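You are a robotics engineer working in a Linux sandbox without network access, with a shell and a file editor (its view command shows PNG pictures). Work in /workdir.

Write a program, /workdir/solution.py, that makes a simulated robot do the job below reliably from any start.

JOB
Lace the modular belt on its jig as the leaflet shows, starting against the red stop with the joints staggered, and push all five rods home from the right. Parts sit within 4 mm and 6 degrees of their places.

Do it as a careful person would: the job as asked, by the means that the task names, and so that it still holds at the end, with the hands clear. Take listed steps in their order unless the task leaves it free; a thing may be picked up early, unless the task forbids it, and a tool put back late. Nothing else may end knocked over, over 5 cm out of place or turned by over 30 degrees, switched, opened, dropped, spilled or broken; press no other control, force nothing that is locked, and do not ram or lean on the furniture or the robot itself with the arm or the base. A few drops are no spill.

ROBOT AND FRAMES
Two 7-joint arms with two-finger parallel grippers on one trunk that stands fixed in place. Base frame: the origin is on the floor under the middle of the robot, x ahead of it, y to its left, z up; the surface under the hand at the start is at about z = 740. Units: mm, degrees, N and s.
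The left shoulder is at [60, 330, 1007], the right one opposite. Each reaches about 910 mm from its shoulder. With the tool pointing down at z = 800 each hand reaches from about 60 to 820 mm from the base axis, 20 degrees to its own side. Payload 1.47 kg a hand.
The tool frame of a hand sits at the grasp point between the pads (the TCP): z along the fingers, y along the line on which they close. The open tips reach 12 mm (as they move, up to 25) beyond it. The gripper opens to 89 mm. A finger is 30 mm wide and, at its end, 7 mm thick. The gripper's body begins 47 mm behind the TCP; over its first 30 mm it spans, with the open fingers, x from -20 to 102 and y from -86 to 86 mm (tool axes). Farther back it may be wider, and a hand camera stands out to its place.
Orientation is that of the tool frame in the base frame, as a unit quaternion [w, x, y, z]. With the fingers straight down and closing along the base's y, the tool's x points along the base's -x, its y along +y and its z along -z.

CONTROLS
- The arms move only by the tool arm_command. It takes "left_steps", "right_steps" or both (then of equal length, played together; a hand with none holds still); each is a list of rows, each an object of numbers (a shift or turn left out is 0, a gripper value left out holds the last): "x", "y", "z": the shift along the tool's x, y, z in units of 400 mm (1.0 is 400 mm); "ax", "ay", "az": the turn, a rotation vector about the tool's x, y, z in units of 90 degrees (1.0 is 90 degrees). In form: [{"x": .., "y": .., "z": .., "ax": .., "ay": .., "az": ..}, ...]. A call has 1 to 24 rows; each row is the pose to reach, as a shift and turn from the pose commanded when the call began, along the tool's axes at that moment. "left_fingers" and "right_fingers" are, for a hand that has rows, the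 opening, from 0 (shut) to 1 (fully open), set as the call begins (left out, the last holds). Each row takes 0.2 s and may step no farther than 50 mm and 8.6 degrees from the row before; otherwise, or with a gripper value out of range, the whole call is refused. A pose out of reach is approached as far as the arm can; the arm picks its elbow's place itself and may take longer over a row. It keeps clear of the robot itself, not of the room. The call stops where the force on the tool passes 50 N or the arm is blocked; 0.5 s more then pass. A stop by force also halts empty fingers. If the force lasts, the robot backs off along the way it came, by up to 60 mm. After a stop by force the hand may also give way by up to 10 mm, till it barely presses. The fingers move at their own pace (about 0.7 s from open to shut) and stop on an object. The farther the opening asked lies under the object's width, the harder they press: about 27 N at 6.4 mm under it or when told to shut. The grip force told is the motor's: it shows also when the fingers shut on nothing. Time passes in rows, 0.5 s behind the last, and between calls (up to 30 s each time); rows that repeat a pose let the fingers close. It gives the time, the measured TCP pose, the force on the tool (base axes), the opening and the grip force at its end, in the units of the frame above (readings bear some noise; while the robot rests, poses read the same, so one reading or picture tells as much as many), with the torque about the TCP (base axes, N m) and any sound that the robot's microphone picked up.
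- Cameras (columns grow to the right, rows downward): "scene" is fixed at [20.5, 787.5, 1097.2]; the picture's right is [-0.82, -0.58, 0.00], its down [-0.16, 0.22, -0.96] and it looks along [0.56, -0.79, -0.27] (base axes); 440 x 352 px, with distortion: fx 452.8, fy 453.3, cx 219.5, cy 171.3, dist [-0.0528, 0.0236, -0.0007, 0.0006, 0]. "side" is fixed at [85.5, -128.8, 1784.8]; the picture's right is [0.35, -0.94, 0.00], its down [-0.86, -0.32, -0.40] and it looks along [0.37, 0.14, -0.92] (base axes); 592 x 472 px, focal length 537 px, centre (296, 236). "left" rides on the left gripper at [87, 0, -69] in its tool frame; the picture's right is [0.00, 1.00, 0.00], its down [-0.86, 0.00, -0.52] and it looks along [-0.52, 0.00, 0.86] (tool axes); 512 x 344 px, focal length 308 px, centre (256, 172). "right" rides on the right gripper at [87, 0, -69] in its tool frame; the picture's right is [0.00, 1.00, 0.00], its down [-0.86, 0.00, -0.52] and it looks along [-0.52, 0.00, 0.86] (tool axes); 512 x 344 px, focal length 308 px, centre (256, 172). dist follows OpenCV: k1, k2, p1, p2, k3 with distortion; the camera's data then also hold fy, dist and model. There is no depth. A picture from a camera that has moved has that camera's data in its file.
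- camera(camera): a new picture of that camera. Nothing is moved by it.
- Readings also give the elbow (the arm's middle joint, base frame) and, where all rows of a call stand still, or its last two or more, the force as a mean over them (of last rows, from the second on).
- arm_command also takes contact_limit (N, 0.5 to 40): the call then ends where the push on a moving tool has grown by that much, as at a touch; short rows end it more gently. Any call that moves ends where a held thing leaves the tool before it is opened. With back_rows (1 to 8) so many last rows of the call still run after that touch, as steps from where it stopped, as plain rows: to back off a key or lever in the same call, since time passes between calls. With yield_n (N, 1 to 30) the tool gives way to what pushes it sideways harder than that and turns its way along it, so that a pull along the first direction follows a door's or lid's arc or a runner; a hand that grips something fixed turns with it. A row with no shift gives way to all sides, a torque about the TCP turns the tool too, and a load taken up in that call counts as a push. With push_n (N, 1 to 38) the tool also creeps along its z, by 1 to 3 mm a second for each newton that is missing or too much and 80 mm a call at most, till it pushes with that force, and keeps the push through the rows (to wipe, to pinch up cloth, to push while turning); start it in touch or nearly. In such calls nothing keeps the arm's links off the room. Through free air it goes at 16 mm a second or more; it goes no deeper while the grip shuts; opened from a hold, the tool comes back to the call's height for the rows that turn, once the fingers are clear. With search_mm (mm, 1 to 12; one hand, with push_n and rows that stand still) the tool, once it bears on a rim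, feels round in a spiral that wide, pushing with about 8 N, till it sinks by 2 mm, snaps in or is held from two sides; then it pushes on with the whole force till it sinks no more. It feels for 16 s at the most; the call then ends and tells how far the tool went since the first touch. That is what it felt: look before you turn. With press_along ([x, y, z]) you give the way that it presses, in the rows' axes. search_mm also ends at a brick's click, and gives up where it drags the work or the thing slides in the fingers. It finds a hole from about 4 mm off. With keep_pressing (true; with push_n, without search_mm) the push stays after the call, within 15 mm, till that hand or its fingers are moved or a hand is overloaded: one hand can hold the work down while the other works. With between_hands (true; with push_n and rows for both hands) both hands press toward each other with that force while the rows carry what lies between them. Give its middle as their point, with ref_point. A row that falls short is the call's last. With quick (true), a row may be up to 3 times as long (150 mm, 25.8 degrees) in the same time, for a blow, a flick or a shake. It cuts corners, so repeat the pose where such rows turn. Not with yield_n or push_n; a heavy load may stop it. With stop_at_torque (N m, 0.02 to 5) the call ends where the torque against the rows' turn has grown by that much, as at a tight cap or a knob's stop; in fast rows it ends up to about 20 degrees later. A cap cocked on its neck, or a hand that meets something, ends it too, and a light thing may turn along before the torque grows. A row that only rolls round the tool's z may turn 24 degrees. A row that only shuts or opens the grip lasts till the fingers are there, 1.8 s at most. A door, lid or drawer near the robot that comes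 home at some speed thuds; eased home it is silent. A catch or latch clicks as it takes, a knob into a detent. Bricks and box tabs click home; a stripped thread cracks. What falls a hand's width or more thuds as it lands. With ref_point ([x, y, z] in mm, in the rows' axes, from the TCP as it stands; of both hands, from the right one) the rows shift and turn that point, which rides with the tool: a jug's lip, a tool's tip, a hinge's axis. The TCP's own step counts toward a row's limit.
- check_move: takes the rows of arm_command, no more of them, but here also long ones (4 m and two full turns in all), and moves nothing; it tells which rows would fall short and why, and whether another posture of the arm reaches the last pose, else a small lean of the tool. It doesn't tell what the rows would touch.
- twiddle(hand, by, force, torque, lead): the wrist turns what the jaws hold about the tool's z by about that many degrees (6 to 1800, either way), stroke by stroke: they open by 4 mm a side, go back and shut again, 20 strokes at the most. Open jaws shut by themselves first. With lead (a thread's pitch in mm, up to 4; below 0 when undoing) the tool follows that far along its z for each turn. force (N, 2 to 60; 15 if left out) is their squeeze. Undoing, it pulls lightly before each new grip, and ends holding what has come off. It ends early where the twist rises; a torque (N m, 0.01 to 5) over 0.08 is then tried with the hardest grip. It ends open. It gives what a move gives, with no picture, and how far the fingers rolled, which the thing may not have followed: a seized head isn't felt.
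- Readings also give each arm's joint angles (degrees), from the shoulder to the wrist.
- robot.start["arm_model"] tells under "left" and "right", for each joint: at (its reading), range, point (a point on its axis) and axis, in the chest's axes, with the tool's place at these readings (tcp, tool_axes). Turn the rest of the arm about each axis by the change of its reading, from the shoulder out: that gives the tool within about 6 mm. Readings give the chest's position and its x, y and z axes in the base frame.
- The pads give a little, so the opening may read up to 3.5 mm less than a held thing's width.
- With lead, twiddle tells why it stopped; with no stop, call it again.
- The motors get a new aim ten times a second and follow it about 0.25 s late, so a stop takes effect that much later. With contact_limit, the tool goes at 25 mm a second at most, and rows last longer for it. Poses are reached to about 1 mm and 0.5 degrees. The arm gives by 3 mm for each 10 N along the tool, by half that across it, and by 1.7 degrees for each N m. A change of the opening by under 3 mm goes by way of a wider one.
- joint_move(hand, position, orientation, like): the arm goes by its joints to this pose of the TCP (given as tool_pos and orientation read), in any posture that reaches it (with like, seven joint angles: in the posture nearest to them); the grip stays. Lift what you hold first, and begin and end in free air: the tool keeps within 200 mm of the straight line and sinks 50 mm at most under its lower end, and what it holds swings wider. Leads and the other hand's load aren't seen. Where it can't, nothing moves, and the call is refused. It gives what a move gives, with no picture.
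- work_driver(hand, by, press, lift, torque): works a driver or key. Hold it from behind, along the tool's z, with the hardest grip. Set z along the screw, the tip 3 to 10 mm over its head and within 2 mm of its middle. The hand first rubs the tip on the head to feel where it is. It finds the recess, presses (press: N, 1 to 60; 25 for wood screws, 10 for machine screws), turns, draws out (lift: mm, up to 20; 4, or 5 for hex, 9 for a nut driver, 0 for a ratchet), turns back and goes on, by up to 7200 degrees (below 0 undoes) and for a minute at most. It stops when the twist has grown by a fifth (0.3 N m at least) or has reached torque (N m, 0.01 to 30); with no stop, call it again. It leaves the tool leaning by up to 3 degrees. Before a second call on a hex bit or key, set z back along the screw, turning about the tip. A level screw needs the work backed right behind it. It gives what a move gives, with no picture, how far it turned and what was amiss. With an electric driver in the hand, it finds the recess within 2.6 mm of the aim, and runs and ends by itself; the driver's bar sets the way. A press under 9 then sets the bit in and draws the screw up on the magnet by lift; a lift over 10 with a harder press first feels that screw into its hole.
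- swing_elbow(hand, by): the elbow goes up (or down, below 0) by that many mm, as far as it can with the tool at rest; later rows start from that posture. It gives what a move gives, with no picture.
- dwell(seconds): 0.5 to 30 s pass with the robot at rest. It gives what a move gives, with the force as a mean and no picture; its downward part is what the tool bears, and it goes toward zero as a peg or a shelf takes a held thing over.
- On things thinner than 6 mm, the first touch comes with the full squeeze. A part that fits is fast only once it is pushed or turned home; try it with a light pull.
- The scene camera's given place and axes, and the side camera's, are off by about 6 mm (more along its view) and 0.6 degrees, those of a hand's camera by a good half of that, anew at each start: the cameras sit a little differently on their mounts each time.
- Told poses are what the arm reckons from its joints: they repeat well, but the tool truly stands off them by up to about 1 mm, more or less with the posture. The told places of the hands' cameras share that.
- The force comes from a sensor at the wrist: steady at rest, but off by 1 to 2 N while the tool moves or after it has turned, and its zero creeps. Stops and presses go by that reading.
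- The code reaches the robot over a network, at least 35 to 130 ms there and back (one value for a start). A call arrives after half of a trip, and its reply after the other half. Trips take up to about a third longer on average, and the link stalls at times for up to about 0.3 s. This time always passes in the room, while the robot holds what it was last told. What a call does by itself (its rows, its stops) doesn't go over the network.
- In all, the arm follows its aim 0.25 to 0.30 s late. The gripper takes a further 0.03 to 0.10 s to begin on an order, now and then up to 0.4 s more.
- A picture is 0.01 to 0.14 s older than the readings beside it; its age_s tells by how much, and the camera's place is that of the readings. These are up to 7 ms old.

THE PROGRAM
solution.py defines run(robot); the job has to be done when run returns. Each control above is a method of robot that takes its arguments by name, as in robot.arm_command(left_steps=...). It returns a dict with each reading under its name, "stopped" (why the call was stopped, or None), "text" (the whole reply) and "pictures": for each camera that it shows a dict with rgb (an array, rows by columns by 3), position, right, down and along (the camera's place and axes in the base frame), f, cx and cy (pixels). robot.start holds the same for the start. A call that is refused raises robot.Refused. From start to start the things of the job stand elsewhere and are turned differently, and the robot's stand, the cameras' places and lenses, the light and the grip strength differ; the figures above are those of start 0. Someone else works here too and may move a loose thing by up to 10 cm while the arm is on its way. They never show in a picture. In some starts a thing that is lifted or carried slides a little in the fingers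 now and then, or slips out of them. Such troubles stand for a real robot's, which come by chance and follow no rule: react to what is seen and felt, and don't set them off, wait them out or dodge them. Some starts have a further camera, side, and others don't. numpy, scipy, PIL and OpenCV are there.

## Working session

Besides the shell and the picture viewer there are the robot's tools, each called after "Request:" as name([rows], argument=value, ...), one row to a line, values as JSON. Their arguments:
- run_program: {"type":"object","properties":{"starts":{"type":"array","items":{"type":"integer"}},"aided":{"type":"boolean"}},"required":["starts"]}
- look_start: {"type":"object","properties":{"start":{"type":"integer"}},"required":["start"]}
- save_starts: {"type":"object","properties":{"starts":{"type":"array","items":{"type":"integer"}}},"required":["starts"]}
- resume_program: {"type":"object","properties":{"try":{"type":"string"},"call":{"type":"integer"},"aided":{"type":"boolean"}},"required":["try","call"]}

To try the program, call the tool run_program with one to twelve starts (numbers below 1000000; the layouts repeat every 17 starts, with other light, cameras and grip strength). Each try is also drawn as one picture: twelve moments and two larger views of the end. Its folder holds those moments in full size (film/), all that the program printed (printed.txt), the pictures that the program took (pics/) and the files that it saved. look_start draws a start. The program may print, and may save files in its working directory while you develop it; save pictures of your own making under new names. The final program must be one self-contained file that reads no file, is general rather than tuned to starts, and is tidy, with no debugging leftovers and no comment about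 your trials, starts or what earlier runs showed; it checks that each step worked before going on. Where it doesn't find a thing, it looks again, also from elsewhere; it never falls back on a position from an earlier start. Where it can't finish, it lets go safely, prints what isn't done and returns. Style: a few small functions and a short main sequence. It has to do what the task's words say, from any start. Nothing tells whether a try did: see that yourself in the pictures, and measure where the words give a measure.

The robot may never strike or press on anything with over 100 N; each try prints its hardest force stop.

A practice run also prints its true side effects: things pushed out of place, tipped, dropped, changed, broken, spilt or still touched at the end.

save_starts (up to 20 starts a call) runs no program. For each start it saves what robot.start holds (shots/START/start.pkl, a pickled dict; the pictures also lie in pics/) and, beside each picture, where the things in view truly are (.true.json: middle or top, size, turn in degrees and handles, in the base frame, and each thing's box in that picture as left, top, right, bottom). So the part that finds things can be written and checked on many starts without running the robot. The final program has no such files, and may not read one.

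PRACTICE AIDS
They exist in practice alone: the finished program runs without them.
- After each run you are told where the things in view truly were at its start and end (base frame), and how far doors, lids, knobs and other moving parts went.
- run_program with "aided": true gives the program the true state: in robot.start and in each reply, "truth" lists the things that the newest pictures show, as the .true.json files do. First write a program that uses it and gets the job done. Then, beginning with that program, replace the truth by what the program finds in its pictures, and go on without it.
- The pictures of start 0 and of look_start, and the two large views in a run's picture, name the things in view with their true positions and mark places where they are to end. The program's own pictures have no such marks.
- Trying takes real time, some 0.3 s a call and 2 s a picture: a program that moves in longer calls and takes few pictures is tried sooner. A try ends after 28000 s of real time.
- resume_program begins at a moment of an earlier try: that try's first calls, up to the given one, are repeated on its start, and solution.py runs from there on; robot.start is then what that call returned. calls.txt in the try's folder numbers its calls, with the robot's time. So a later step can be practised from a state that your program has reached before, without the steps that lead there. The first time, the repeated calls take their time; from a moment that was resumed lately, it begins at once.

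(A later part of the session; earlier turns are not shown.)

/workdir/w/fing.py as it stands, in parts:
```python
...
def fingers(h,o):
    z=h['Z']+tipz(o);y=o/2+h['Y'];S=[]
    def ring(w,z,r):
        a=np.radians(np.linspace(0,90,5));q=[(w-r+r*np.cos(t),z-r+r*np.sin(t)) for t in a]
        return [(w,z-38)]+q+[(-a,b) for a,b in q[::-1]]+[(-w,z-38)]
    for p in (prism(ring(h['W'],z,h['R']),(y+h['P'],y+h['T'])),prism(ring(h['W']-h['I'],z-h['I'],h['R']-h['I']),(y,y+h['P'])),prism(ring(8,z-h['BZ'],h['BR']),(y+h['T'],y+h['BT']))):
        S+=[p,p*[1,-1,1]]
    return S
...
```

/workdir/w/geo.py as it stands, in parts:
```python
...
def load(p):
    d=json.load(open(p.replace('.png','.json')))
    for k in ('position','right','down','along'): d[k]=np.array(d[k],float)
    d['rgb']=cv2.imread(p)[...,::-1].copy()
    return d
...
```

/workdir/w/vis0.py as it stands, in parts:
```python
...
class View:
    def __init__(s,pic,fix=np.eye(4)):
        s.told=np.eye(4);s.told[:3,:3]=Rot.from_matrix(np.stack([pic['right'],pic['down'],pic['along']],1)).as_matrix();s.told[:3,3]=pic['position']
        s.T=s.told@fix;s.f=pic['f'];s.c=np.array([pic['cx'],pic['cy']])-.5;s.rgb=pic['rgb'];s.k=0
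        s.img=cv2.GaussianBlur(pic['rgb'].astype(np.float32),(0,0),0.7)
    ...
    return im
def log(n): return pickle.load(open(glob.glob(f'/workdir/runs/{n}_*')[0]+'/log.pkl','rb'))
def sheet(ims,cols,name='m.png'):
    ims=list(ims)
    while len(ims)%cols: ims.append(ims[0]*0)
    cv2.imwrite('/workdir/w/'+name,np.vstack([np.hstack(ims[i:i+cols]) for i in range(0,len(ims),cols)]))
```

```bash
mkdir -p /workdir/src; cd /workdir/src; cat > a_geo.py <<'E'
"""Laces a modular belt on its jig, row by row and rod by rod, in the order of the leaflet.

All things are found by fitting the edges of their known shapes to the hand cameras' pictures.
Poses are 4 x 4 matrices in the base frame; lengths are in mm, angles in degrees, forces in N.
"""
import itertools

import cv2
import numpy as np
from numpy.linalg import inv, norm
from scipy.spatial.transform import Rotation

# The leaflet's rows from the red stop on, each as (left module, right module).
ROWS = [("long belt", "short belt"), ("short flight", "long flight"), ("long belt", "short belt"),
        ("short belt", "long belt"), ("long flight", "short flight"), ("short belt", "long belt")]

TABLE_Z = 740.0
PITCH, KNUCKLE_PITCH, KNUCKLE_WIDTH = 38.0, 24.0, 11.2
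THICKNESS, HALF_BODY, HALF_DEPTH, FLIGHT_TOP = 14.0, 11.4, 26.0, 39.0
ROD_LENGTH, ROD_HEAD, ROD_RADIUS, RACK_HEIGHT = 143.0, 7.1, 3.0, 17.0
PLATE_HEIGHT, PLATE_LENGTH, HALF_LANE, TOOTH_DEPTH, FIRST_TOOTH = 29.0, 272.0, 73.3, 8.8, 27.2


# ---------------------------------------------------------------- poses and shapes

def pose(x=0.0, y=0.0, z=0.0, rx=0.0, ry=0.0, rz=0.0):
    matrix = np.eye(4)
    matrix[:3, :3] = Rotation.from_rotvec([rx, ry, rz], degrees=True).as_matrix()
    matrix[:3, 3] = x, y, z
    return matrix


def coordinates(matrix):
    """The inverse of pose(): shift and rotation vector."""
    return np.r_[matrix[:3, 3], Rotation.from_matrix(matrix[:3, :3]).as_rotvec(degrees=True)]


def apply(matrix, points):
    return np.asarray(points, float) @ matrix[:3, :3].T + matrix[:3, 3]


def heading(matrix):
    """The turn about the vertical, taken from the y axis: 0 where that points to the robot's left."""
    return np.degrees(np.arctan2(-matrix[0, 1], matrix[1, 1]))


def level(matrix):
    return pose(*matrix[:3, 3], rz=heading(matrix))


def at_height(matrix, z):
    return pose(z=z - matrix[2, 3]) @ matrix


def unit(vectors):
    return vectors / np.maximum(norm(vectors, axis=-1, keepdims=True), 1e-9)


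def prism(outline, ys):
    """A convex solid along y, as its two end faces; the outline is in x and z."""
    return np.array([[(x, y, z) for x, z in outline] for y in ys], float)


def box(xs, ys, zs):
    return prism([(xs[0], zs[0]), (xs[1], zs[0]), (xs[1], zs[1]), (xs[0], zs[1])], ys)


def arc(x, z, radius, start, end, count):
    return [(x + radius * np.cos(a), z + radius * np.sin(a)) for a in np.radians(np.linspace(start, end, count))]


def cone(ys, radii):
    return np.concatenate([prism(arc(0, 0, r, 0, 345, 24), [y]) for y, r in zip(ys, radii)])


def face_planes(solid):
    """Outward normals and offsets of a solid's sides, then of its two ends."""
    first, second = solid
    normals = unit(np.vstack([np.cross(np.roll(first, -1, 0) - first, second - first), [[0, 1, 0]] * 2]))
    points = np.vstack([first, first[0], second[0]])
    normals *= np.sign(((points - solid.mean((0, 1))) * normals).sum(1))[:, None]
    return normals, (normals * points).sum(1)


class Shape:
    """A union of convex solids, with points along their edges and the faces that meet there."""

    def __init__(self, solids, spacing=1.5):
        self.solids = solids
        self.planes = [face_planes(solid) for solid in solids]
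        samples = []
        for (first, second), (normals, _) in zip(solids, self.planes):
            for i in range(len(first)):
                for a, b, other in ((first[i - 1], first[i], -2), (second[i - 1], second[i], -1),
                                    (first[i], second[i], i)):
                    count = max(1, int(norm(b - a) / spacing))
                    samples += [(a + (b - a) * (k + 0.5) / count, unit(b - a), normals[:-2][i - 1], normals[other])
                                for k in range(count)]
        self.points, self.tangents, self.normals_a, self.normals_b = np.array(samples).transpose(1, 0, 2)


def half_length(kind):
    return (2 if "long" in kind else 1) * KNUCKLE_PITCH - 0.4


def knuckle_places(kind):
    """Where along a module its front knuckles are; the rear ones are at the opposite places."""
    return np.arange(KNUCKLE_WIDTH / 2 - half_length(kind), half_length(kind), KNUCKLE_PITCH)


def module_shape(kind):
    """Origin in the middle of the underside, y along the hinges."""
    half, radius = half_length(kind), THICKNESS / 2
    outline = [(HALF_BODY, 0)] + arc(PITCH / 2, radius, radius, -90, 90, 11) + [(HALF_BODY, THICKNESS)]
    solids = [box((-HALF_BODY, HALF_BODY), (-half, half), (0, THICKNESS))]
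    for y in knuckle_places(kind):
        knuckle = prism(outline, (y - KNUCKLE_WIDTH / 2, y + KNUCKLE_WIDTH / 2))
        solids += [knuckle, knuckle * [-1, -1, 1]]
    if "flight" in kind:
        solids.append(box((-1.9, 1.9), (1 - half, half - 1), (THICKNESS, FLIGHT_TOP - 0.3)))
    return Shape(solids)


def rod_shape():
    """Origin under the head, y toward the tip."""
    return Shape([cone((-ROD_HEAD, 0), (5, 5)), cone((0, ROD_LENGTH - 5), (ROD_RADIUS, ROD_RADIUS)),
                  cone((ROD_LENGTH - 5, ROD_LENGTH), (ROD_RADIUS, 0.9))], 1.0)


def jig_shape():
    """Origin on the plate at the red stop, in the middle of the lane; the rows follow along -x."""
    right, left = -HALF_LANE - TOOTH_DEPTH, HALF_LANE + 12
    teeth = [box((-x - 8, -x + 8), (right, -HALF_LANE), (0, 6)) for x in FIRST_TOOTH + PITCH * np.arange(len(ROWS))]
    return Shape([box((-PLATE_LENGTH, 10.3), (right + 0.3, left), (-8.7, 0)),
                  box((0, 10.3), (right, HALF_LANE), (0, 12.5)),
                  box((-PLATE_LENGTH, 10.3), (HALF_LANE, left), (0, 12.6))] + teeth, 2.0)


def tip_reach(opening):
    """How far the finger tips reach beyond the TCP."""
    return np.sqrt(55.0 ** 2 - (opening / 2 - 8.9) ** 2) - 29.4


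def finger_shape(opening):
    """Plates, pads, backs and links of both fingers in the tool's frame."""
    def slab(half, short, ys):
        end = tip_reach(opening) - short
        corners = arc(half - 4, end - 4, 4, 0, 90, 5) + arc(4 - half, end - 4, 4, 90, 180, 5)
        return prism([(half, end - 45)] + corners + [(-half, end - 45)], opening / 2 + np.array(ys))

    solids = [slab(16.1, 0, (2.2, 7)), slab(14.9, 1.2, (0.2, 2.2)), slab(8, 9.2, (7, 14)), slab(16, 38, (0, 26))]
    return Shape(solids + [solid * [1, -1, 1] for solid in solids], 1.0)


SHAPES = {kind: module_shape(kind) for row in ROWS for kind in row}
SHAPES.update(rod=rod_shape(), jig=jig_shape())


class Thing:
    def __init__(self, kind, where, shape=None):
        self.kind, self.pose, self.shape = kind, where, shape or SHAPES[kind]
        self.match = 0.0  # the share of its edges that the pictures confirmed
E
cat > b_vis.py <<'E'


# ---------------------------------------------------------------- fitting shapes to pictures

CAMERA_MOUNT = pose(87, 0, -68.6, ry=-31.14) @ pose(rz=90)


class View:
    """A picture with the poses of its camera and of the fingers that show in it."""

    def __init__(self, picture, opening, mount=CAMERA_MOUNT):
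        told = pose(*picture["position"])
        told[:3, :3] = Rotation.from_matrix(np.c_[picture["right"], picture["down"], picture["along"]]).as_matrix()
        self.fingers = Thing("fingers", told @ inv(CAMERA_MOUNT), finger_shape(opening))
        self.mount = mount
        self.focal, self.centre = picture["f"], np.array([picture["cx"], picture["cy"]]) - 0.5
        self.image = cv2.GaussianBlur(np.asarray(picture["rgb"], np.float32), (0, 0), 0.7)

    @property
    def camera(self):
        return self.fingers.pose @ self.mount

    def project(self, points):
        local = apply(inv(self.camera), points)
        return self.centre + self.focal * local[..., :2] / np.maximum(local[..., 2:], 1)

    def rays(self, pixels):
        return unit(np.c_[(pixels - self.centre) / self.focal, np.ones(len(pixels))] @ self.camera[:3, :3].T)

    def on_plane(self, pixels, z):
        eye, rays = self.camera[:3, 3], self.rays(pixels)
        return eye + rays * (z - eye[2]) / np.minimum(rays[:, 2:], -0.05)

    def inside(self, pixels):
        return ((pixels > 4) & (pixels < np.array(self.image.shape[1::-1]) - 5)).all(-1)

    def colours(self, pixels):
        return cv2.remap(self.image, pixels.astype(np.float32), None, cv2.INTER_CUBIC, borderMode=cv2.BORDER_REPLICATE)

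    def cast(self, pixels, things):
        """Distance and surface normal of what each pixel's ray meets first."""
        rays, depth, normal = self.rays(pixels), np.full(len(pixels), 1e4), np.zeros((len(pixels), 3))
        for thing in things:
            eye, local = apply(inv(thing.pose), self.camera[:3, 3]), rays @ thing.pose[:3, :3]
            for solid, (normals, offsets) in zip(thing.shape.solids, thing.shape.planes):
                corners = solid.reshape(-1, 3)
                middle = corners.mean(0)
                aside = norm(middle - eye) ** 2 - (local @ (middle - eye)) ** 2
                near = np.flatnonzero(aside < ((corners - middle) ** 2).sum(1).max())
                slope = local[near] @ normals.T + 1e-12
                steps = (offsets - normals @ eye) / slope
                entries = np.where(slope < 0, steps, -np.inf)
                entry = entries.max(1)
                hit = (entry > 0) & (entry < np.minimum(np.where(slope > 0, steps, np.inf).min(1), depth[near]))
                depth[near[hit]] = entry[hit]
                normal[near[hit]] = normals[entries.argmax(1)[hit]] @ thing.pose[:3, :3].T
        return depth, normal


def visible_edges(view, thing, others=()):
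    """Those edge points of a thing that should show, and the direction across each in the picture."""
    shape = thing.shape
    to_eye = apply(inv(thing.pose), view.camera[:3, 3]) - shape.points
    facing_a, facing_b = (unit(to_eye) * shape.normals_a).sum(1), (unit(to_eye) * shape.normals_b).sum(1)
    crease = (np.minimum(facing_a, facing_b) > 0.08) & ((shape.normals_a * shape.normals_b).sum(1) < 0.5)
    pixels = view.project(apply(thing.pose, shape.points))
    chosen = ((facing_a * facing_b < 0) | crease) & view.inside(pixels)
    points, pixels, distance = shape.points[chosen], pixels[chosen], norm(to_eye[chosen], axis=1)
    along = view.project(apply(thing.pose, points + 0.1 * shape.tangents[chosen])) - pixels
    across = unit(along[:, ::-1] * [1, -1])
    scene = {thing, view.fingers, *others}
    depth, normal = view.cast(np.vstack([pixels, pixels + across, pixels - across]), scene)
    depth, normal = depth.reshape(3, -1), normal.reshape(3, -1, 3)
    smooth = ((normal[1] * normal[2]).sum(1) > 0.9) & (abs(depth[1] - depth[2]) < 4)
    shown = (depth[0] > distance - 0.5) & (depth.min(0) > distance - 8) & ~smooth
    if thing.kind == "fingers":
        shown &= (depth.max(0) > 1e3) & (points[:, 2] > shape.points[:, 2].max() - 25)
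    return points[shown], across[shown]


def find_edges(view, pixels, across, reach):
    """The clearest step in colour within reach of each pixel, and how far to trust it."""
    steps = np.arange(-reach - 1, reach + 1.1, 0.5)
    profile = view.colours(pixels[:, None] + across[:, None] * steps[:, None])
    slope = norm(profile[:, 2:] - profile[:, :-2], axis=2)
    before, here, after, steps = slope[:, :-2], slope[:, 1:-1], slope[:, 2:], steps[2:-2]
    merit = (here > before) * (here >= after) * here * np.exp(-0.5 * (steps / (0.6 * reach)) ** 2)
    best = np.arange(len(pixels)), merit.argmax(1)
    fine = (after - before)[best] / np.maximum((2 * here - before - after)[best], 1e-6)
    found = pixels + across * (steps[best[1]] + 0.25 * np.clip(fine, -1, 1))[:, None]
    return found, np.clip((here[best] - 2.5) / 6, 0, 1) * (merit[best] > 0)


def refine(sights, place, spread, reaches, others=()):
    """Finds the values for which place(values) lays the things' edges on those in the views.

    sights are pairs of a view and a thing; spread is how far from zero each value may be expected.
    Returns the share of the edges that are confirmed.
    """
    spread = np.array(spread, float)
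    values, share = np.zeros(len(spread)), 0.0

    def misses(scaled, edges):
        place(scaled * spread)
        return np.concatenate([((view.project(apply(thing.pose, points)) - found) * across).sum(1)
                               for view, thing, points, across, found, _ in edges])

    for reach in reaches:
        edges = []
        for view, thing in sights:
            points, across = visible_edges(view, thing, others)
            if len(points) >= 20:
                pixels = view.project(apply(thing.pose, points))
                edges.append((view, thing, points, across, *find_edges(view, pixels, across, reach)))
        if not edges:
            return 0.0
        trust, miss = np.concatenate([edge[-1] for edge in edges]), misses(values, edges)
        slopes = np.stack([misses(values + nudge, edges) - miss for nudge in 1e-3 * np.eye(len(values))], 1) * 1e3
        step = np.zeros(len(values))
        for scale in (0.5, 0.35, 0.25, 0.2, 0.2):
            weighted = slopes.T * (0.5 * trust / (1 + ((miss + slopes @ step) / (scale * reach)) ** 2))
            step = -np.linalg.solve(weighted @ slopes + np.eye(len(values)), weighted @ miss + values)
        values = values + step
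        share = np.mean((abs(misses(values, edges)) < 0.8) & (trust > 0.2))
    return share


def fit(views, thing, spread, reaches=(6, 4, 3, 2), others=()):
    """Moves a thing to where the views show it; spread is for its shifts and turns in its own axes."""
    start = thing.pose

    def place(values):
        thing.pose = start @ pose(*values)

    thing.match = refine([(view, thing) for view in views], place, spread, reaches, others)
    return thing.match


def search(view, thing, moves, others=()):
    """Moves a thing by that one of the given moves which lays its edges best on the picture's."""
    points, across = visible_edges(view, thing, others)
    if len(points) < 20:
        return
    field, wanted = edge_field(view.image, 1.5), (across @ [1, -1j]) ** 2

    def score(move):
        pixels = view.project(apply(thing.pose @ move, points))
        inside = view.inside(pixels)
        column, row = np.rint(pixels[inside]).astype(int).T
        return (field[row, column] * wanted[inside]).real.sum()

    thing.pose = thing.pose @ max(moves, key=score)


def edge_field(image, blur):
    """Edge directions as complex numbers of twice their angle, near 1 in size on clear edges."""
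    gradient = (cv2.Sobel(image, cv2.CV_32F, 1, 0) + 1j * cv2.Sobel(image, cv2.CV_32F, 0, 1)) / 8
    energy = (abs(gradient) ** 2).sum(2)
    field = (gradient ** 2).sum(2) / (energy + 0.5 * cv2.GaussianBlur(energy, (0, 0), 3) + 30)
    return cv2.GaussianBlur(field.real, (0, 0), blur) + 1j * cv2.GaussianBlur(field.imag, (0, 0), blur)
E
cat > c_find.py <<'E'


# ---------------------------------------------------------------- finding things

FLAT = (5, 5, 0.7, 0, 0, 5)


def blobs(view, mask, z):
    """The middle, direction, length and width of each patch of a mask, as laid on the plane at z."""
    for contour in cv2.findContours(mask.astype(np.uint8), cv2.RETR_EXTERNAL, cv2.CHAIN_APPROX_NONE)[0]:
        if len(contour) > 60:
            points = view.on_plane(contour[:, 0].astype(float), z)[:, :2]
            middle, (length, width), angle = cv2.minAreaRect(points.astype(np.float32))
            if length < width:
                length, width, angle = width, length, angle + 90
            yield pose(*middle, z, rz=angle % 180 - 90), length, width


def find_jig(view):
    """The jig, known by its red stop, or None."""
    red, green, blue = view.image.transpose(2, 0, 1) + 8
    jigs = []
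    for middle, length, width in blobs(view, (red > 1.8 * green) & (green < 1.4 * blue), TABLE_Z + PLATE_HEIGHT + 9):
        if 120 < length < 190 and width < 35:
            for turn in (0, 180):
                jig = Thing("jig", middle @ pose(rz=turn) @ pose(-4, 4, -9))
                search(view, jig, [pose(x, y, z, rz=a) for x in range(-6, 7, 3) for y in range(-18, 19, 3)
                                   for z in (-5, 0, 5) for a in range(-3, 4)])
                fit([view], jig, (5, 5, 5, 0.5, 0.5, 2), (10, 8, 6, 4, 3, 2))
                jigs.append(jig)
    return max((jig for jig in jigs if jig.match > 0.55), key=lambda jig: jig.match, default=None)


def plan_view(view, z, middle, radius):
    """The edge field of the plane at z from above, a pixel a mm, and where the picture covers it."""
    span = np.arange(-radius, radius + 1.0)
    points = np.stack([*np.meshgrid(middle[0] + span, middle[1] + span), np.full((len(span),) * 2, z)], -1)
    pixels = view.project(points)
    clear = np.ones(view.image.shape[:2], np.uint8)
    for solid in view.fingers.shape.solids:
        outline = view.project(apply(view.fingers.pose, solid.reshape(-1, 3)))
        cv2.fillConvexPoly(clear, cv2.convexHull(outline.astype(np.int32)), 0)
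    clear = cv2.remap(cv2.erode(clear, np.ones((7, 7))), pixels.astype(np.float32), None, cv2.INTER_NEAREST)
    covered = (clear * view.inside(pixels)).astype(np.float32)
    return edge_field(view.colours(pixels), 0.8) * covered, covered


def outline_template(size, turn):
    """The edge field of a module's top face, as plan_view() would show it."""
    image = np.zeros((468, 468, 3), np.float32)
    for solid in SHAPES[size + " belt"].solids:
        corners = (apply(pose(58.5, 58.5, rz=turn), solid.reshape(-1, 3))[:, :2] * 4).astype(np.int32)
        cv2.fillConvexPoly(image, cv2.convexHull(corners), (12, 12, 12))
    field = edge_field(cv2.resize(image, (117, 117), interpolation=cv2.INTER_AREA), 0.3)
    return field / abs(field).sum()


def module_guesses(field, covered, size):
    """Places (column, row, turn) where a plan view looks like a module's outline, the best first."""
    best, turns = np.zeros(field.shape), np.zeros(field.shape)
    for turn in range(-90, 90, 3):
        template = outline_template(size, turn)
        score = cv2.filter2D(field.real, -1, template.real, borderType=cv2.BORDER_CONSTANT)
        score += cv2.filter2D(field.imag, -1, template.imag, borderType=cv2.BORDER_CONSTANT)
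        score /= np.maximum(cv2.filter2D(covered, -1, abs(template), borderType=cv2.BORDER_CONSTANT), 0.65)
        turns[score > best] = turn
        best = np.maximum(best, score)
    rows, columns = np.nonzero((best > 0.12) & (best == cv2.dilate(best, np.ones((15, 15)))))
    order = np.argsort(-best[rows, columns])[:40]
    return [(columns[i], rows[i], turns[rows[i], columns[i]]) for i in order]


def module_kind(view, where, size):
    """The kind of module that the colour at this place stands for, or None."""
    half = half_length(size) - 5
    pixels = view.project(apply(where, [(x, y, THICKNESS) for x in (-7, 7) for y in np.linspace(-half, half, 8)]))
    pixels = pixels[view.inside(pixels) & (view.cast(pixels, [view.fingers])[0] > 1e3)]
    if len(pixels) < 8:
        return None
    red, green, blue = view.colours(pixels[None])[0].T + 5
    is_blue, is_bright = blue > 1.8 * red, green > 0.68 * np.percentile(view.image[..., 1], 80)
    is_plain = ~is_blue & (red < 1.4 * blue)
    if np.mean(is_plain & is_bright) > 0.6:
        return size + " flight"
    return size + " belt" if np.mean(is_blue if size == "long" else is_plain & ~is_bright) > 0.8 else None


def footprint(where, half_x, half_y):
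    return apply(where, [(x * half_x, y * half_y, 0) for x, y in ((1, 1), (-1, 1), (-1, -1), (1, -1))])[:, :2]


def overlap(a, b):
    outlines = [footprint(m.pose, HALF_BODY + 4, half_length(m.kind) - 2).astype(np.float32) for m in (a, b)]
    return cv2.intersectConvexConvex(*outlines)[0] > 0


def find_modules(view, z, middle, radius, others=()):
    """The modules that lie flat at height z within radius of middle."""
    field, covered = plan_view(view, z + THICKNESS, middle, radius)
    found = []
    for size in ("long", "short"):
        for column, row, turn in module_guesses(field, covered, size):
            where = pose(middle[0] - radius + column, middle[1] - radius + row, z, rz=turn)
            kind = module_kind(view, where, size)
            module = kind and Thing(kind, where)
            if kind and not any(overlap(module, other) for other in found):
                if fit([view], module, FLAT, (4, 3, 2), others) > 0.4:
                    found.append(module)
    return found


def find_rods(view, z, others=()):
    """The rods that lie about level near height z and show in their whole length."""
    red, green, blue = view.image.transpose(2, 0, 1) + 8
    orange = (red > 1.6 * green) & (green > 1.25 * blue) & (red > 0.6 * np.percentile(red, 80))
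    rods = []
    for middle, length, width in blobs(view, orange, z):
        if 125 < length < 200 and width < 20:
            ways = [Thing("rod", middle @ pose(rz=turn) @ pose(y=(ROD_HEAD - ROD_LENGTH) / 2)) for turn in (0, 180)]
            rods.append(max(ways, key=lambda rod: fit([view], rod, (4, 4, 1, 0.3, 0, 3), (6, 4, 3, 2), others)))
    return [rod for rod in rods if rod.match > 0.6]
E
cd ../w; cat > core.py <<'E'
exec(''.join(open(f'/workdir/src/{n}.py').read() for n in ('a_geo','b_vis','c_find')))
import pickle,glob,json,time
np.set_printoptions(precision=2,suppress=True,linewidth=160)
def log(n): return pickle.load(open(glob.glob(f'/workdir/runs/{n}_*')[0]+'/log.pkl','rb'))
def draw(view,things,S=1,label=''):
    im=cv2.resize(view.image[...,::-1],None,fx=S,fy=S,interpolation=cv2.INTER_CUBIC).clip(0,255).astype(np.uint8)
    for t in things:
        p,_=visible_edges(view,t,things)
        for q in ((view.project(apply(t.pose,p))+.5)*S).astype(int): im[q[1],q[0]]=(255,0,255)
        q=(view.project(t.pose[:3,3])*S).astype(int);cv2.putText(im,f'{t.match:.2f}',tuple(map(int,q)),0,.5,(0,160,0),1)
    cv2.putText(im,label,(5,18),0,0.6,(0,0,255),1)
    return im
def sheet(ims,cols,name='m.png'):
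    ims=list(ims)
    while len(ims)%cols: ims.append(ims[0]*0)
    cv2.imwrite('/workdir/w/'+name,np.vstack([np.hstack(ims[i:i+cols]) for i in range(0,len(ims),cols)]))
def truth(i): return json.load(open(f'/workdir/shots/{i%17}/pics/000_left.true.json'))['things']
def compare(found,i):
    out=[]
    for m in found:
        t=min(truth(i),key=lambda t:norm(np.array(t['centre'][:2])-m.pose[:2,3]));d=m.pose[:2,3]-t['centre'][:2];a=(heading(m.pose)-t['yaw'])%180-90
        ok=t['name'].startswith(m.kind) and norm(d)<6 and abs(a)<3
        out.append(f"{''.join(w[0] for w in m.kind.split())}{m.match:.2f}"+('' if ok else f'!BAD{m.pose[:2,3].round()}'))
    return ' '.join(out)
E
cat > t1.py <<'E'
from core import *
def fingercal(v):
    tool=v.fingers.pose.copy()
    search(v,v.fingers,[pose(x,y,z) for x in np.arange(-8,9,1.5) for y in np.arange(-8,9,1) for z in np.arange(-8,9,1.5)])
    fit([v],v.fingers,(3,3,3,.2,.2,.2));d=inv(v.fingers.pose)@tool;v.mount=d@v.mount;v.fingers.pose=tool;return coordinates(d)
L=log('003')
for i in (7,19,38,36,37,35,32,30,10):
    v=View(L[i]['pic'],L[i]['open']);t=time.time();d=fingercal(v);t1=time.time();j=find_jig(v);t2=time.time()
    f=find_modules(v,740,v.on_plane(np.array([[256,172.]]),740)[0],250);t3=time.time();r=find_rods(v,757)
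    print(i,d,round(v.fingers.match,2),j and (coordinates(j.pose),round(j.match,2)),compare(f,0),[(coordinates(x.pose)[[0,1,2,5]],round(x.match,2)) for x in r],np.diff([t,t1,t2,t3]))
for i in range(17):
    s=pickle.load(open(f'../shots/{i}/start.pkl','rb'))
    for h in('left','right'):
        v=View(s['pictures'][h],88.8);d=fingercal(v)
        f=find_modules(v,740,v.on_plane(np.array([[256,172.]]),740)[0],280)
        print(i,h,d[:3],round(v.fingers.match,2),compare(f,i),[int(heading(x.pose)) for x in find_rods(v,757)])
E
python3 t1.py
```

```text
7 [-2.5  4.  -2.5 -0.   0.  -0. ] 0.19 (array([638.57, -21.53, 769.09,   0.27,  -0.24,   0.09]), np.float64(0.95)) sb1.00 sf0.43!BAD[ 650. -285.] sb0.41!BAD[ 388. -218.] [] [0.26 0.5  4.99]
19 [-2.5  4.  -2.5 -0.   0.  -0. ] 0.17 (array([637.29, -19.96, 767.71,  -0.09,   0.18,  -0.05]), np.float64(0.83)) lb0.95 lb0.95 sb0.41!BAD[ 576. -113.] [] [0.15 0.36 4.48]
38 [-4. -0.  2. -0. -0. -0.] 0.15 (array([636.44, -18.75, 768.3 ,   0.06,  -0.11,  -0.01]), np.float64(0.82)) lb0.95 lb0.95 lf0.67!BAD[364. 200.] sf0.83!BAD[699. 107.] sb0.52!BAD[400. 103.] [] [0.15 0.35 4.67]
36 [-4. -0.  2.  0.  0.  0.] 0.05 None lb0.99 lb0.91 lb0.86 lb0.95 lf0.77 lf0.62!BAD[367. 176.] lf0.49!BAD[372. 317.] [] [0.15 0.   4.07]
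37 [-4.  0.  2. -0. -0. -0.] 0.14 None lb0.96 lf0.88 lb0.97 lb0.93 lb0.99 lf0.48!BAD[687. 153.] sf0.81 [] [0.16 0.   3.92]
35 [-4.  0.  2. -0. -0.  0.] 0.07 None lf0.61!BAD[367. 176.] lf0.59!BAD[372. 317.] lf0.43!BAD[505. 305.] [] [0.16 0.   4.  ]
32 [-4.  0.  2. -0. -0.  0.] 0.18 None lb0.97 lf0.89 lf0.41!BAD[377. 293.] [] [0.15 0.   4.36]
30 [-4.  0.  2. -0.  0. -0.] 0.19 None lb0.96 lf0.89 lb0.99 lf0.55!BAD[381. 269.] [] [0.16 0.   3.85]
10 [-2.5  3.  -2.5  0.   0.   0. ] 0.21 None  [(array([ 624.87, -389.57,  756.76,    0.11]), np.float64(0.87)), (array([ 586.01, -389.67,  756.48,    0.06]), np.float64(0.89)), (array([ 545.99, -389.76,  756.35,    0.09]), np.float64(0.91)), (array([ 505.92, -389.83,  756.17,    0.11]), np.float64(0.97)), (array([ 465.87, -389.84,  756.09,    0.11]), np.float64(0.94))] [0.15 0.   3.87]
0 left [-4. -0.  2.] 0.21 lb0.98 lb0.91 lb0.92 lb0.96 lf0.81 lf0.88 lf0.57!BAD[372. 316.] sf1.00 sb0.91 sf0.54!BAD[682. -35.] sf0.40!BAD[682.  32.] sf0.49!BAD[838. -39.] []
0 right [-2.5  4.  -2.5] 0.22 lf0.44!BAD[ 810. -322.] lf0.41!BAD[ 885. -118.] lf0.42!BAD[ 955. -235.] sf0.43!BAD[ 811. -251.] sf0.50!BAD[ 867. -327.] [0, 0, 0, 0]
1 left [ 0.5 -2.   0.5] 0.16 lb0.89 lb0.87 lb0.87!BAD[677. 298.] lb0.81 lf0.58!BAD[351. 362.] lf0.82 lf0.46!BAD[443. 207.] lf0.83 sb0.90 sb0.90 sb0.92 sf0.44!BAD[505.  89.] sf0.48!BAD[313. 339.] sb0.59!BAD[808. 103.] sb0.60!BAD[815.  -5.] sb0.47!BAD[803. 189.] []
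1 right [-4.  -0.   3.5] 0.04 lb0.41!BAD[459. 118.] sb0.99 sb0.97 sb0.57!BAD[ 853. -123.] [178, 179, 179, 179, 0]
2 left [-1. -3. -1.] 0.12 lb0.91 lb0.89 lb0.96 lb0.89 lf0.81 sb0.95 sf0.91 sf0.43!BAD[423. 131.] sf0.42!BAD[619. 189.] sf0.46!BAD[ 692. -130.] []
2 right [ 0.5 -4.  -2.5] 0.17 lb0.64!BAD[552. 116.] sb0.99 sb0.82 sf0.44!BAD[423. 108.] sb0.44!BAD[373.  86.] sf0.40!BAD[681.  64.] sf0.40!BAD[854. -37.] sf0.45!BAD[ 850. -141.] sf0.43!BAD[ 851. -243.] sf0.45!BAD[776.  45.] sf0.45!BAD[511.  95.] [-1, 0, 0, 0, 0]
3 left [-2.5 -0.   6.5] 0.18 lb0.96 lb0.91 lb0.95 lb0.97 lf0.83 lf0.93 lf0.61!BAD[368. 268.] lf0.45!BAD[423. 183.] sb0.96 sf0.45!BAD[499. 141.] sf0.45!BAD[505. 293.] sf0.51!BAD[632. 159.] []
3 right [2.  2.  0.5] 0.18 sb0.93 sb0.97 sb0.99 sf0.45!BAD[690.  64.] [0, 0, 178, 0, 0]
4 left [0.5 2.  0.5] 0.18 lb0.98 lb0.91 lb0.95 lb0.93 lf0.80 lf0.81 lf0.47!BAD[352. 236.] lf0.49!BAD[356. 336.] sb0.96 []
4 right [-5.5  0.   3.5] 0.15 sb0.93 sb0.58!BAD[ 790. -111.] [179, 0, 0, 0, 0]
5 left [-2.5  2.   8. ] 0.14 lb0.99 lb0.90 lb0.84 lb0.92 lf0.51!BAD[356. 249.] lf0.81 lf0.93 lf0.52!BAD[356. 347.] lf0.44!BAD[419. 139.] sb0.97 sb0.65!BAD[791. -17.] sf0.62!BAD[802. 118.] []
5 right [ 2.  4. -4.] 0.16 sb0.99 sb0.79 sb0.95 sf0.44!BAD[693.  70.] [0, 0, 179, 179, 179]
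6 left [-1.  -1.   3.5] 0.43 lb0.99 lb0.91 lb0.95 lb0.89 lf0.76 lf0.94 lf0.54!BAD[365. 202.] sf0.45!BAD[511. 117.] sf0.48!BAD[688.  32.] sf0.40!BAD[507. 282.] sf0.46!BAD[686.   0.] []
6 right [2. 0. 2.] 0.17 lf0.48!BAD[709.  35.] lf0.42!BAD[ 843. -132.] lf0.42!BAD[ 805. -135.] sb0.99 sb0.98 sb0.92 sf0.50!BAD[ 350. -374.] sf0.42!BAD[685.   0.] [179, 178, 178, 0, 0]
7 left [ 0.5 -2.   3.5] 0.2 lb0.89 lb0.92 lb0.93 lb0.88 lf0.81 lf0.80 sf0.72 sb0.57!BAD[833. -52.] []
7 right [ 0.5  4.  -2.5] 0.1 sb0.98 sb0.97 sb0.94 [178, 0, 0, 0, 0]
8 left [ 0.5 -1.   5. ] 0.32 lb0.93 lb0.92 lb0.92 lb0.90 lf0.85 lf0.87 lf0.40!BAD[584. 146.] lf0.45!BAD[700. -48.] sf0.51!BAD[836. 176.] sf0.41!BAD[837. 102.] []
8 right [-1.  1.  2.] 0.49 lf0.41!BAD[704. -17.] lf0.48!BAD[ 847. -116.] lf0.40!BAD[749. -98.] sb0.91 sb0.98 sb0.79 sf0.41!BAD[ 598. -107.] sf0.43!BAD[680. -66.] [-179, 0, 0, 0, 0]
9 left [-1.  3. -4.] 0.11 lb0.97 lb0.88 lb0.89 lb0.95 lf0.79 lf0.42!BAD[417. 280.] lf0.46!BAD[351. 221.] lf0.44!BAD[379. 350.] lf0.83 sb0.96 sf0.42!BAD[314. 244.] sf0.50!BAD[603. 134.] []
9 right [-5.5  2.   2. ] 0.07 sb0.96 sb0.88 sb0.96 sb0.57!BAD[ 823. -165.] sf0.41!BAD[ 641. -105.] [0, 0, 0, 0, 0]
10 left [ 0.5 -2.   0.5] 0.15 lb0.84 lb0.96 lb0.97 lb0.84 lf0.75 lf0.43!BAD[421. 139.] lf0.75 sf0.44!BAD[426. 333.] []
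10 right [ 0.5 -1.   0.5] 0.26 lf0.40!BAD[703.  22.] lf0.46!BAD[844. -76.] sb0.96 sb0.98 sb0.91 sf0.45!BAD[ 354. -217.] sb0.44!BAD[624.  80.] [0, 0, 0, 0, 0]
11 left [0.5 1.  5. ] 0.28 lb0.92 lb0.96 lb0.92 lb0.86 lf0.93 lf0.83 lf0.42!BAD[596. 160.] lf0.64!BAD[362. 191.] sf0.81 sb0.61!BAD[809.  -4.] []
11 right [0.5 2.  2. ] 0.1 lf0.45!BAD[773. -58.] sb0.87 sb0.86 sb0.92 sf0.44!BAD[ 330. -198.] sf0.45!BAD[ 810. -234.] sf0.41!BAD[699. -46.] [-1, -1, 0, 0]
12 left [-1.  -1.   0.5] 0.39 lb0.98 lb0.90 lb0.98 lb0.88 lf0.84 lf0.45!BAD[585. 139.] lf0.90 lf0.52!BAD[370. 353.] sb0.99 sf0.99 sf0.45!BAD[408. 321.] sf0.56!BAD[690. -14.] sf0.56!BAD[843.  66.] sf0.41!BAD[514. 166.] []
12 right [ 0.5  1.  -4. ] 0.14 lf0.42!BAD[614.  96.] sb1.00 sb0.98 sb0.94 sb0.47!BAD[374.  84.] sf0.48!BAD[681. -68.] sf0.42!BAD[506.  95.] sf0.54!BAD[679.  -7.] [0, 0, 0, 0, 0]
13 left [ 2.   0.  -2.5] 0.23 lb0.90 lb0.88 lb0.95 lb0.95 lf0.77 sb0.98 sb0.48!BAD[839.  26.] sf0.48!BAD[813. 114.] []
13 right [-4. -3.  5.] 0.56 lf0.47!BAD[ 873. -140.] sf0.48!BAD[ 913. -165.] [0, 0, 0]
14 left [0.5 2.  0.5] 0.11 lb0.96 lb0.92 lb0.92 lb0.74 lf0.80 lf0.77 sb0.59!BAD[830. -31.] sb0.50!BAD[828.  78.] sf0.49!BAD[423. 170.] []
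14 right [-2.5 -1.  -1. ] 0.29 sb0.99 sb0.99 sb0.83 sf0.56!BAD[785. -22.] [177, -1, 0, 0, 0]
15 left [2.  0.  0.5] 0.38 lb0.94 lb0.89 lb0.89 lb0.88 lf0.90 lf0.44!BAD[348. 257.] lf0.74 lf0.47!BAD[398. 288.] lf0.41!BAD[508. 309.] lf0.43!BAD[581. 110.] sb0.86 sf0.46!BAD[432. 298.] sf0.41!BAD[596. 190.] sf0.45!BAD[687.  35.] sf0.44!BAD[687.   3.] sf0.45!BAD[687. -51.] sb0.52!BAD[795.  71.] []
15 right [ 0.5 -1.  -5.5] 0.3 lf0.51!BAD[ 832. -166.] lf0.45!BAD[704.  33.] lf0.41!BAD[701. -39.] sb0.98 sb0.88 sb0.92 sf0.42!BAD[596.  99.] [0, 0, 0, 0, 0]
16 left [-2.5  2.   0.5] 0.32 lb0.95 lb0.92 lb0.95 lb0.93 lf0.68!BAD[375. 309.] lf0.83 lf0.89 lf0.44!BAD[429. 284.] sb0.93 sf0.43!BAD[413. 122.] sf0.59!BAD[380. 235.] sf0.57!BAD[700.  24.] []
16 right [-2.5  2.   2. ] 0.14 lf0.45!BAD[709. -49.] sb0.93 sf0.56!BAD[ 714. -117.] sf0.44!BAD[ 891. -298.] sf0.41!BAD[564. -91.] [179, 0, 0, 0, 0]
```

```bash
cd /workdir/src; python3 - <<'E'
s=open('c_find.py').read()
s=s.replace('''    """The middle, direction, length and width of each patch of a mask, as laid on the plane at z."""''','''    """The pose (y toward the thinner end), length and width of each patch of a mask on the plane at z."""''')
s=s.replace('''            points = view.on_plane(contour[:, 0].astype(float), z)[:, :2]
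            middle, (length, width), angle = cv2.minAreaRect(points.astype(np.float32))
            if length < width:
                length, width, angle = width, length, angle + 90
            yield pose(*middle, z, rz=angle % 180 - 90), length, width
''','''            points = view.on_plane(contour[:, 0].astype(float), z)
            middle, sides, angle = cv2.minAreaRect(points[:, :2].astype(np.float32))
            where = pose(*middle, z, rz=angle + 90 * (sides[0] > sides[1]))
            across, along, _ = apply(inv(where), points).T
            back, front = (np.ptp(across[along * end > max(sides) / 2 - 9]) for end in (-1, 1))
            yield where @ pose(rz=180 * (front > back)), max(sides), min(sides)
''')
s=s.replace('''            ways = [Thing("rod", middle @ pose(rz=turn) @ pose(y=(ROD_HEAD - ROD_LENGTH) / 2)) for turn in (0, 180)]
            rods.append(max(ways, key=lambda rod: fit([view], rod, (4, 4, 1, 0.3, 0, 3), (6, 4, 3, 2), others)))
''','''            rods.append(Thing("rod", middle @ pose(y=(ROD_HEAD - ROD_LENGTH) / 2)))
            fit([view], rods[-1], (4, 4, 3, 0.3, 0, 3), 3, others)
''')
a=s.index('def outline_template');b=s.index('def module_kind')
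s=s[:a]+'''def halved(field):
    return (field[::2, ::2] + field[1::2, ::2] + field[::2, 1::2] + field[1::2, 1::2]) / 4


@functools.cache
def outline_template(size, turn):
    """The edge field of a module's top face, as plan_view() would show it."""
    image = np.zeros((472, 472, 3), np.float32)
    for solid in SHAPES[size + " belt"].solids:
        corners = (apply(pose(59, 59, rz=turn), solid.reshape(-1, 3))[:, :2] * 4).astype(np.int32)
        cv2.fillConvexPoly(image, cv2.convexHull(corners), (12, 12, 12))
    field = halved(edge_field(cv2.resize(image, (118, 118), interpolation=cv2.INTER_AREA), 0.3))
    return field / abs(field).sum()


def module_guesses(field, size):
    """Places (x, y, turn) in a plan view that look like a module's outline, the best first."""
    turns = range(-90, 90, 4)
    scores = np.array([fftconvolve(field, outline_template(size, turn).conj(), "same").real for turn in turns])
    best = scores.max(0)
    rows, columns = np.nonzero((best > 0.08) & (best == cv2.dilate(best, np.ones((9, 9)))))
    peaks = sorted(zip(rows, columns), key=lambda peak: -best[peak])[:40]
    return [(2 * column + 0.5, 2 * row + 0.5, turns[scores[:, row, column].argmax()]) for row, column in peaks]


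'''+s[b:]
s=s.replace('a pixel a mm, and where the picture covers it."""','at 2 mm a pixel."""').replace('np.arange(-radius, radius + 1.0)','np.arange(-radius, radius, 1.0)')
s=s.replace('''    covered = (clear * view.inside(pixels)).astype(np.float32)
    return edge_field(view.colours(pixels), 0.8) * covered, covered
''','''    return halved(edge_field(view.colours(pixels), 0.7) * (clear * view.inside(pixels)))
''')
a=s.index('    field, covered = plan_view');b=s.index('def find_rods')
s=s[:a]+'''    field, guesses = plan_view(view, z + THICKNESS, middle, radius), []
    for size in ("long", "short"):
        for x, y, turn in module_guesses(field, size):
            where = pose(middle[0] - radius + x, middle[1] - radius + y, z, rz=turn)
            kind = module_kind(view, where, size)
            if kind and not any(other.match > 0.8 and overlap(Thing(kind, where), other) for other in guesses):
                guesses.append(Thing(kind, where))
                fit([view], guesses[-1], FLAT, 3, others)
    found = []
    for module in sorted(guesses, key=lambda m: (0.6 - m.match) * half_length(m.kind)):
        if module.match > 0.68 and not any(overlap(module, other) for other in found):
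            found.append(module)
    return found


'''+s[b:]
s=s.replace("(5, 5, 5, 0.5, 0.5, 2), (10, 8, 6, 4, 3, 2))","(5, 5, 5, 0.5, 0.5, 2), 7)")
open('c_find.py','w').write(s)
s=open('a_geo.py').read()
s=s.replace('import itertools\n','import functools\nimport itertools\n').replace('from scipy.spatial','from scipy.signal import fftconvolve\nfrom scipy.spatial')
open('a_geo.py','w').write(s)
s=open('b_vis.py').read()
s=s.replace('def refine(sights, place, spread, reaches, others=()):','def refine(sights, place, spread, slack, others=()):')
s=s.replace('''    sights are pairs of a view and a thing; spread is how far from zero each value may be expected.
    Returns the share of the edges that are confirmed.''','''    sights are pairs of a view and a thing; spread is how far from zero each value may be expected,
    and slack how many mm the edges may be off. Returns the share of the edges that are confirmed.''')
s=s.replace('''    for reach in reaches:
        edges = []
        for view, thing in sights:
            points, across = visible_edges(view, thing, others)
            if len(points) >= 20:
                pixels = view.project(apply(thing.pose, points))
                edges.append((view, thing, points, across, *find_edges(view, pixels, across, reach)))
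        if not edges:
            return 0.0
        trust, miss = np.concatenate([edge[-1] for edge in edges]), misses(values, edges)
''','''    for narrowing in (1, 0.75, 0.5, 0.3, 0):
        edges, trust, reaches = [], [], []
        for view, thing in sights:
            points, across = visible_edges(view, thing, others)
            if len(points) >= 20:
                places = apply(thing.pose, points)
                reach = max(2, round(narrowing * slack * view.focal / norm(places - view.camera[:3, 3], axis=1).mean()))
                found, clarity = find_edges(view, view.project(places), across, reach)
                edges.append((view, thing, points, across, found))
                trust, reaches = np.r_[trust, clarity], np.r_[reaches, [reach] * len(points)]
        if not edges:
            return 0.0
        miss = misses(values, edges)
''').replace('found, _ in edges','found in edges').replace('(scale * reach))','(scale * reaches))')
s=s.replace('def fit(views, thing, spread, reaches=(6, 4, 3, 2), others=()):','def fit(views, thing, spread, slack, others=()):').replace('place, spread, reaches, others)','place, spread, slack, others)')
open('b_vis.py','w').write(s)
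E
cd ../w; cat >> core.py <<'E'
def fingercal(v):
    ghost=Thing('fingers',v.fingers.pose,v.fingers.shape)
    search(v,ghost,[pose(*p) for p in itertools.product(np.arange(-9,10,1.5),repeat=3)])
    m=v.mount=inv(ghost.pose)@v.fingers.pose@v.mount
    def place(x): v.mount=m@pose(*x)
    v.fingers.match=refine([(v,v.fingers)],place,(3,3,3,.2,.2,.2),2)
    return coordinates(v.mount@inv(CAMERA_MOUNT))
E
sed -i '2,5d' t1.py; python3 t1.py | sed 's/np.float64//g;s/array//g'
```

```text
7 [-2.04  3.6  -2.48  0.06  0.01 -0.02] 0.95 (([638.01, -21.01, 768.93,   0.28,  -0.18,   0.11]), (0.95)) sb1.00 [] [0.24 0.45 1.6 ]
19 [-2.03  3.61 -2.55  0.04  0.01 -0.02] 0.97 (([637.77, -20.41, 767.84,  -0.1 ,   0.15,  -0.03]), (0.83)) lb0.96 lb0.95 [] [0.22 0.49 1.05]
38 [-3.6  -0.37  1.56 -0.12  0.    0.09] 0.96 (([636.56, -19.34, 768.47,   0.06,   0.01,  -0.1 ]), (0.82)) lb0.96 lb0.95 sf0.88 [] [0.14 0.43 1.17]
36 [-3.56 -0.37  1.55 -0.16  0.01  0.11] 0.96 None lb0.99 lb0.96 lb0.91 lb0.85 lf0.77 sf0.86 sf0.84 [] [0.2  0.   1.34]
37 [-3.55 -0.37  1.58 -0.1   0.01  0.09] 0.96 None lb0.99 lb0.97 lb0.97 lb0.93 lf0.88 sf0.88!BAD[687. 153.] sf0.81 [] [0.13 0.   0.91]
35 [-3.58 -0.41  1.47 -0.1   0.    0.07] 0.95 None sf0.91 sf0.88 [] [0.15 0.   1.14]
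32 [-3.55 -0.38  1.57 -0.11  0.01  0.09] 0.96 None lb0.97 lf0.89 sf0.77 [] [0.13 0.   0.82]
30 [-3.57 -0.37  1.58 -0.12  0.01  0.09] 0.95 None lb0.99 lb0.95 lf0.90 sf0.77 [] [0.13 0.   0.83]
10 [-2.04  3.56 -2.56  0.09  0.   -0.04] 0.95 None  [(([ 624.12, -254.81,  758.56, -179.93]), (0.75)), (([ 586.49, -389.2 ,  756.4 ,    0.1 ]), (0.89)), (([ 546.44, -389.31,  756.3 ,    0.12]), (0.9)), (([ 506.35, -389.43,  756.15,    0.15]), (0.97)), (([ 466.27, -389.46,  756.14,    0.15]), (0.94))] [0.16 0.   0.5 ]
0 left [-3.55 -0.39  1.59] 0.96 lb0.98 lb0.96 lb0.92 lb0.91 lf0.89 lf0.82 sf1.00 sb0.91 sf0.84 []
0 right [-2.12  3.59 -2.34] 0.97  [0, 0, 0, 0]
1 left [ 0.92 -2.5   0.63] 0.91 lb0.90 lb0.88 lb0.87 lf0.84 lf0.81 lb0.81 sb0.92 sb0.91 sb0.90 sf0.84 sf0.72 []
1 right [-4.33  0.25  4.09] 0.85 sb0.98 sb0.96 [-1, 0, 0, 0, 0]
2 left [-0.6  -3.52 -0.79] 0.94 lb0.95 lb0.92 lb0.89 lb0.89 lf0.80 sf0.91 lf0.71!BAD[653. 196.] []
2 right [ 0.1  -4.43 -2.18] 0.95 sb0.99 sb0.86 [-1, 0, 0, 0, 0]
3 left [-1.95  0.04  5.7 ] 0.96 lb0.97 lb0.96 lb0.93 lf0.93 lb0.92 lf0.83 sb0.96 sf0.84 sf0.79 []
3 right [1.31 1.56 1.39] 0.96 sb0.99 sb0.97 sb0.93 [0, 0, 0, 0, 0]
4 left [0.51 1.57 0.32] 0.94 lb0.98 lb0.96 lb0.94 lb0.90 lf0.82 lf0.80 sb0.96 sf0.87 sf0.83 []
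4 right [-5.61 -0.49  3.08] 0.86 sb0.91 [0, 0, 0, 0, 0]
5 left [-3.02  1.79  7.6 ] 0.93 lb1.00 lf0.93 lb0.92 lb0.91 lf0.82 lb0.80 sb0.97 sf0.89 sf0.76 []
5 right [ 1.67  3.91 -4.39] 0.88 sb0.99 sb0.96 sb0.83 [0, 0, 0, 0, 0]
6 left [-0.69 -0.82  3.44] 0.95 lb0.98 lb0.95 lf0.94 lb0.91 lb0.90 lf0.77 []
6 right [ 1.99 -0.27  1.81] 0.96 sb0.98 sb0.98 sb0.92 [0, 0, 0, 0, 0]
7 left [ 0.95 -1.78  3.33] 0.93 lb0.93 lb0.90 lb0.89 lb0.87 lf0.82 lf0.81 sf0.74 []
7 right [ 0.99  3.57 -2.48] 0.95 sb0.98 sb0.98 sb0.95 [0, 0, 0, 0, 0]
8 left [ 0.8  -0.58  5.11] 0.96 lb0.93 lb0.92 lb0.92 lb0.91 lf0.87 lf0.86 []
8 right [-0.69  0.74  2.17] 0.96 sb0.98 sb0.92 sb0.81 [0, 0, 0, 0, 0]
9 left [-1.37  2.75 -3.31] 0.83 lb0.96 lb0.95 lb0.90 lb0.87 lf0.84 lf0.79 sb0.96 sf0.69 []
9 right [-5.67  2.18  2.27] 0.93 sb0.96 sb0.95 sb0.88 [0, 0, 0, 0, 0]
10 left [ 1.13 -1.89  0.88] 0.87 lb0.97 lb0.96 lb0.84 lb0.83 lf0.75 lf0.75 []
10 right [ 0.22 -1.38  0.49] 0.95 sb0.98 sb0.96 sb0.91 [-1, 0, 0, 0, 0]
11 left [0.84 0.73 4.62] 0.97 lb0.96 lb0.93 lf0.92 lb0.92 lb0.88 lf0.82 sb0.97 sf0.96 sf0.82 []
11 right [0.09 2.16 1.86] 0.95 sb0.93 sb0.87 sb0.86 [0, 0, 0]
12 left [-1.63 -1.06  0.03] 0.96 lb0.99 lb0.98 lf0.90 lb0.90 lb0.87 lf0.84 sb0.99 sf0.83 []
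12 right [ 0.02  0.96 -4.71] 0.98 sb1.00 sb0.98 sb0.93 [0, 0, 0, 0, 0]
13 left [ 1.94 -0.32 -1.87] 0.94 lb0.95 lb0.94 lb0.90 lb0.88 sb0.98 lf0.77 []
13 right [-4.06 -2.91  5.06] 0.94  [0, 0, 0]
14 left [0.25 2.4  1.01] 0.97 lb0.96 lb0.92 lb0.91 lf0.80 lf0.78 lb0.74 []
14 right [-2.66 -1.4  -0.56] 0.96 sb0.99 sb0.99 sb0.84 [-1, 0, 0, 0]
15 left [ 1.95  0.14 -0.23] 0.96 lb0.95 lb0.90 lb0.90 lf0.89 lb0.88 lf0.75 sb0.85 sf0.82 sf0.77 []
15 right [ 0.36 -1.24 -5.42] 0.97 sb0.99 sb0.92 sb0.88 [0, 0, 0, 0, 0]
16 left [-2.39  1.82  0.24] 0.94 lb0.95 lb0.95 lb0.92 lb0.92 lf0.89 lf0.84 sf0.93 sb0.92 sf0.89 []
16 right [-1.87  2.27  2.45] 0.92 sb0.89 [0, 0, 0, 0, 0]
```

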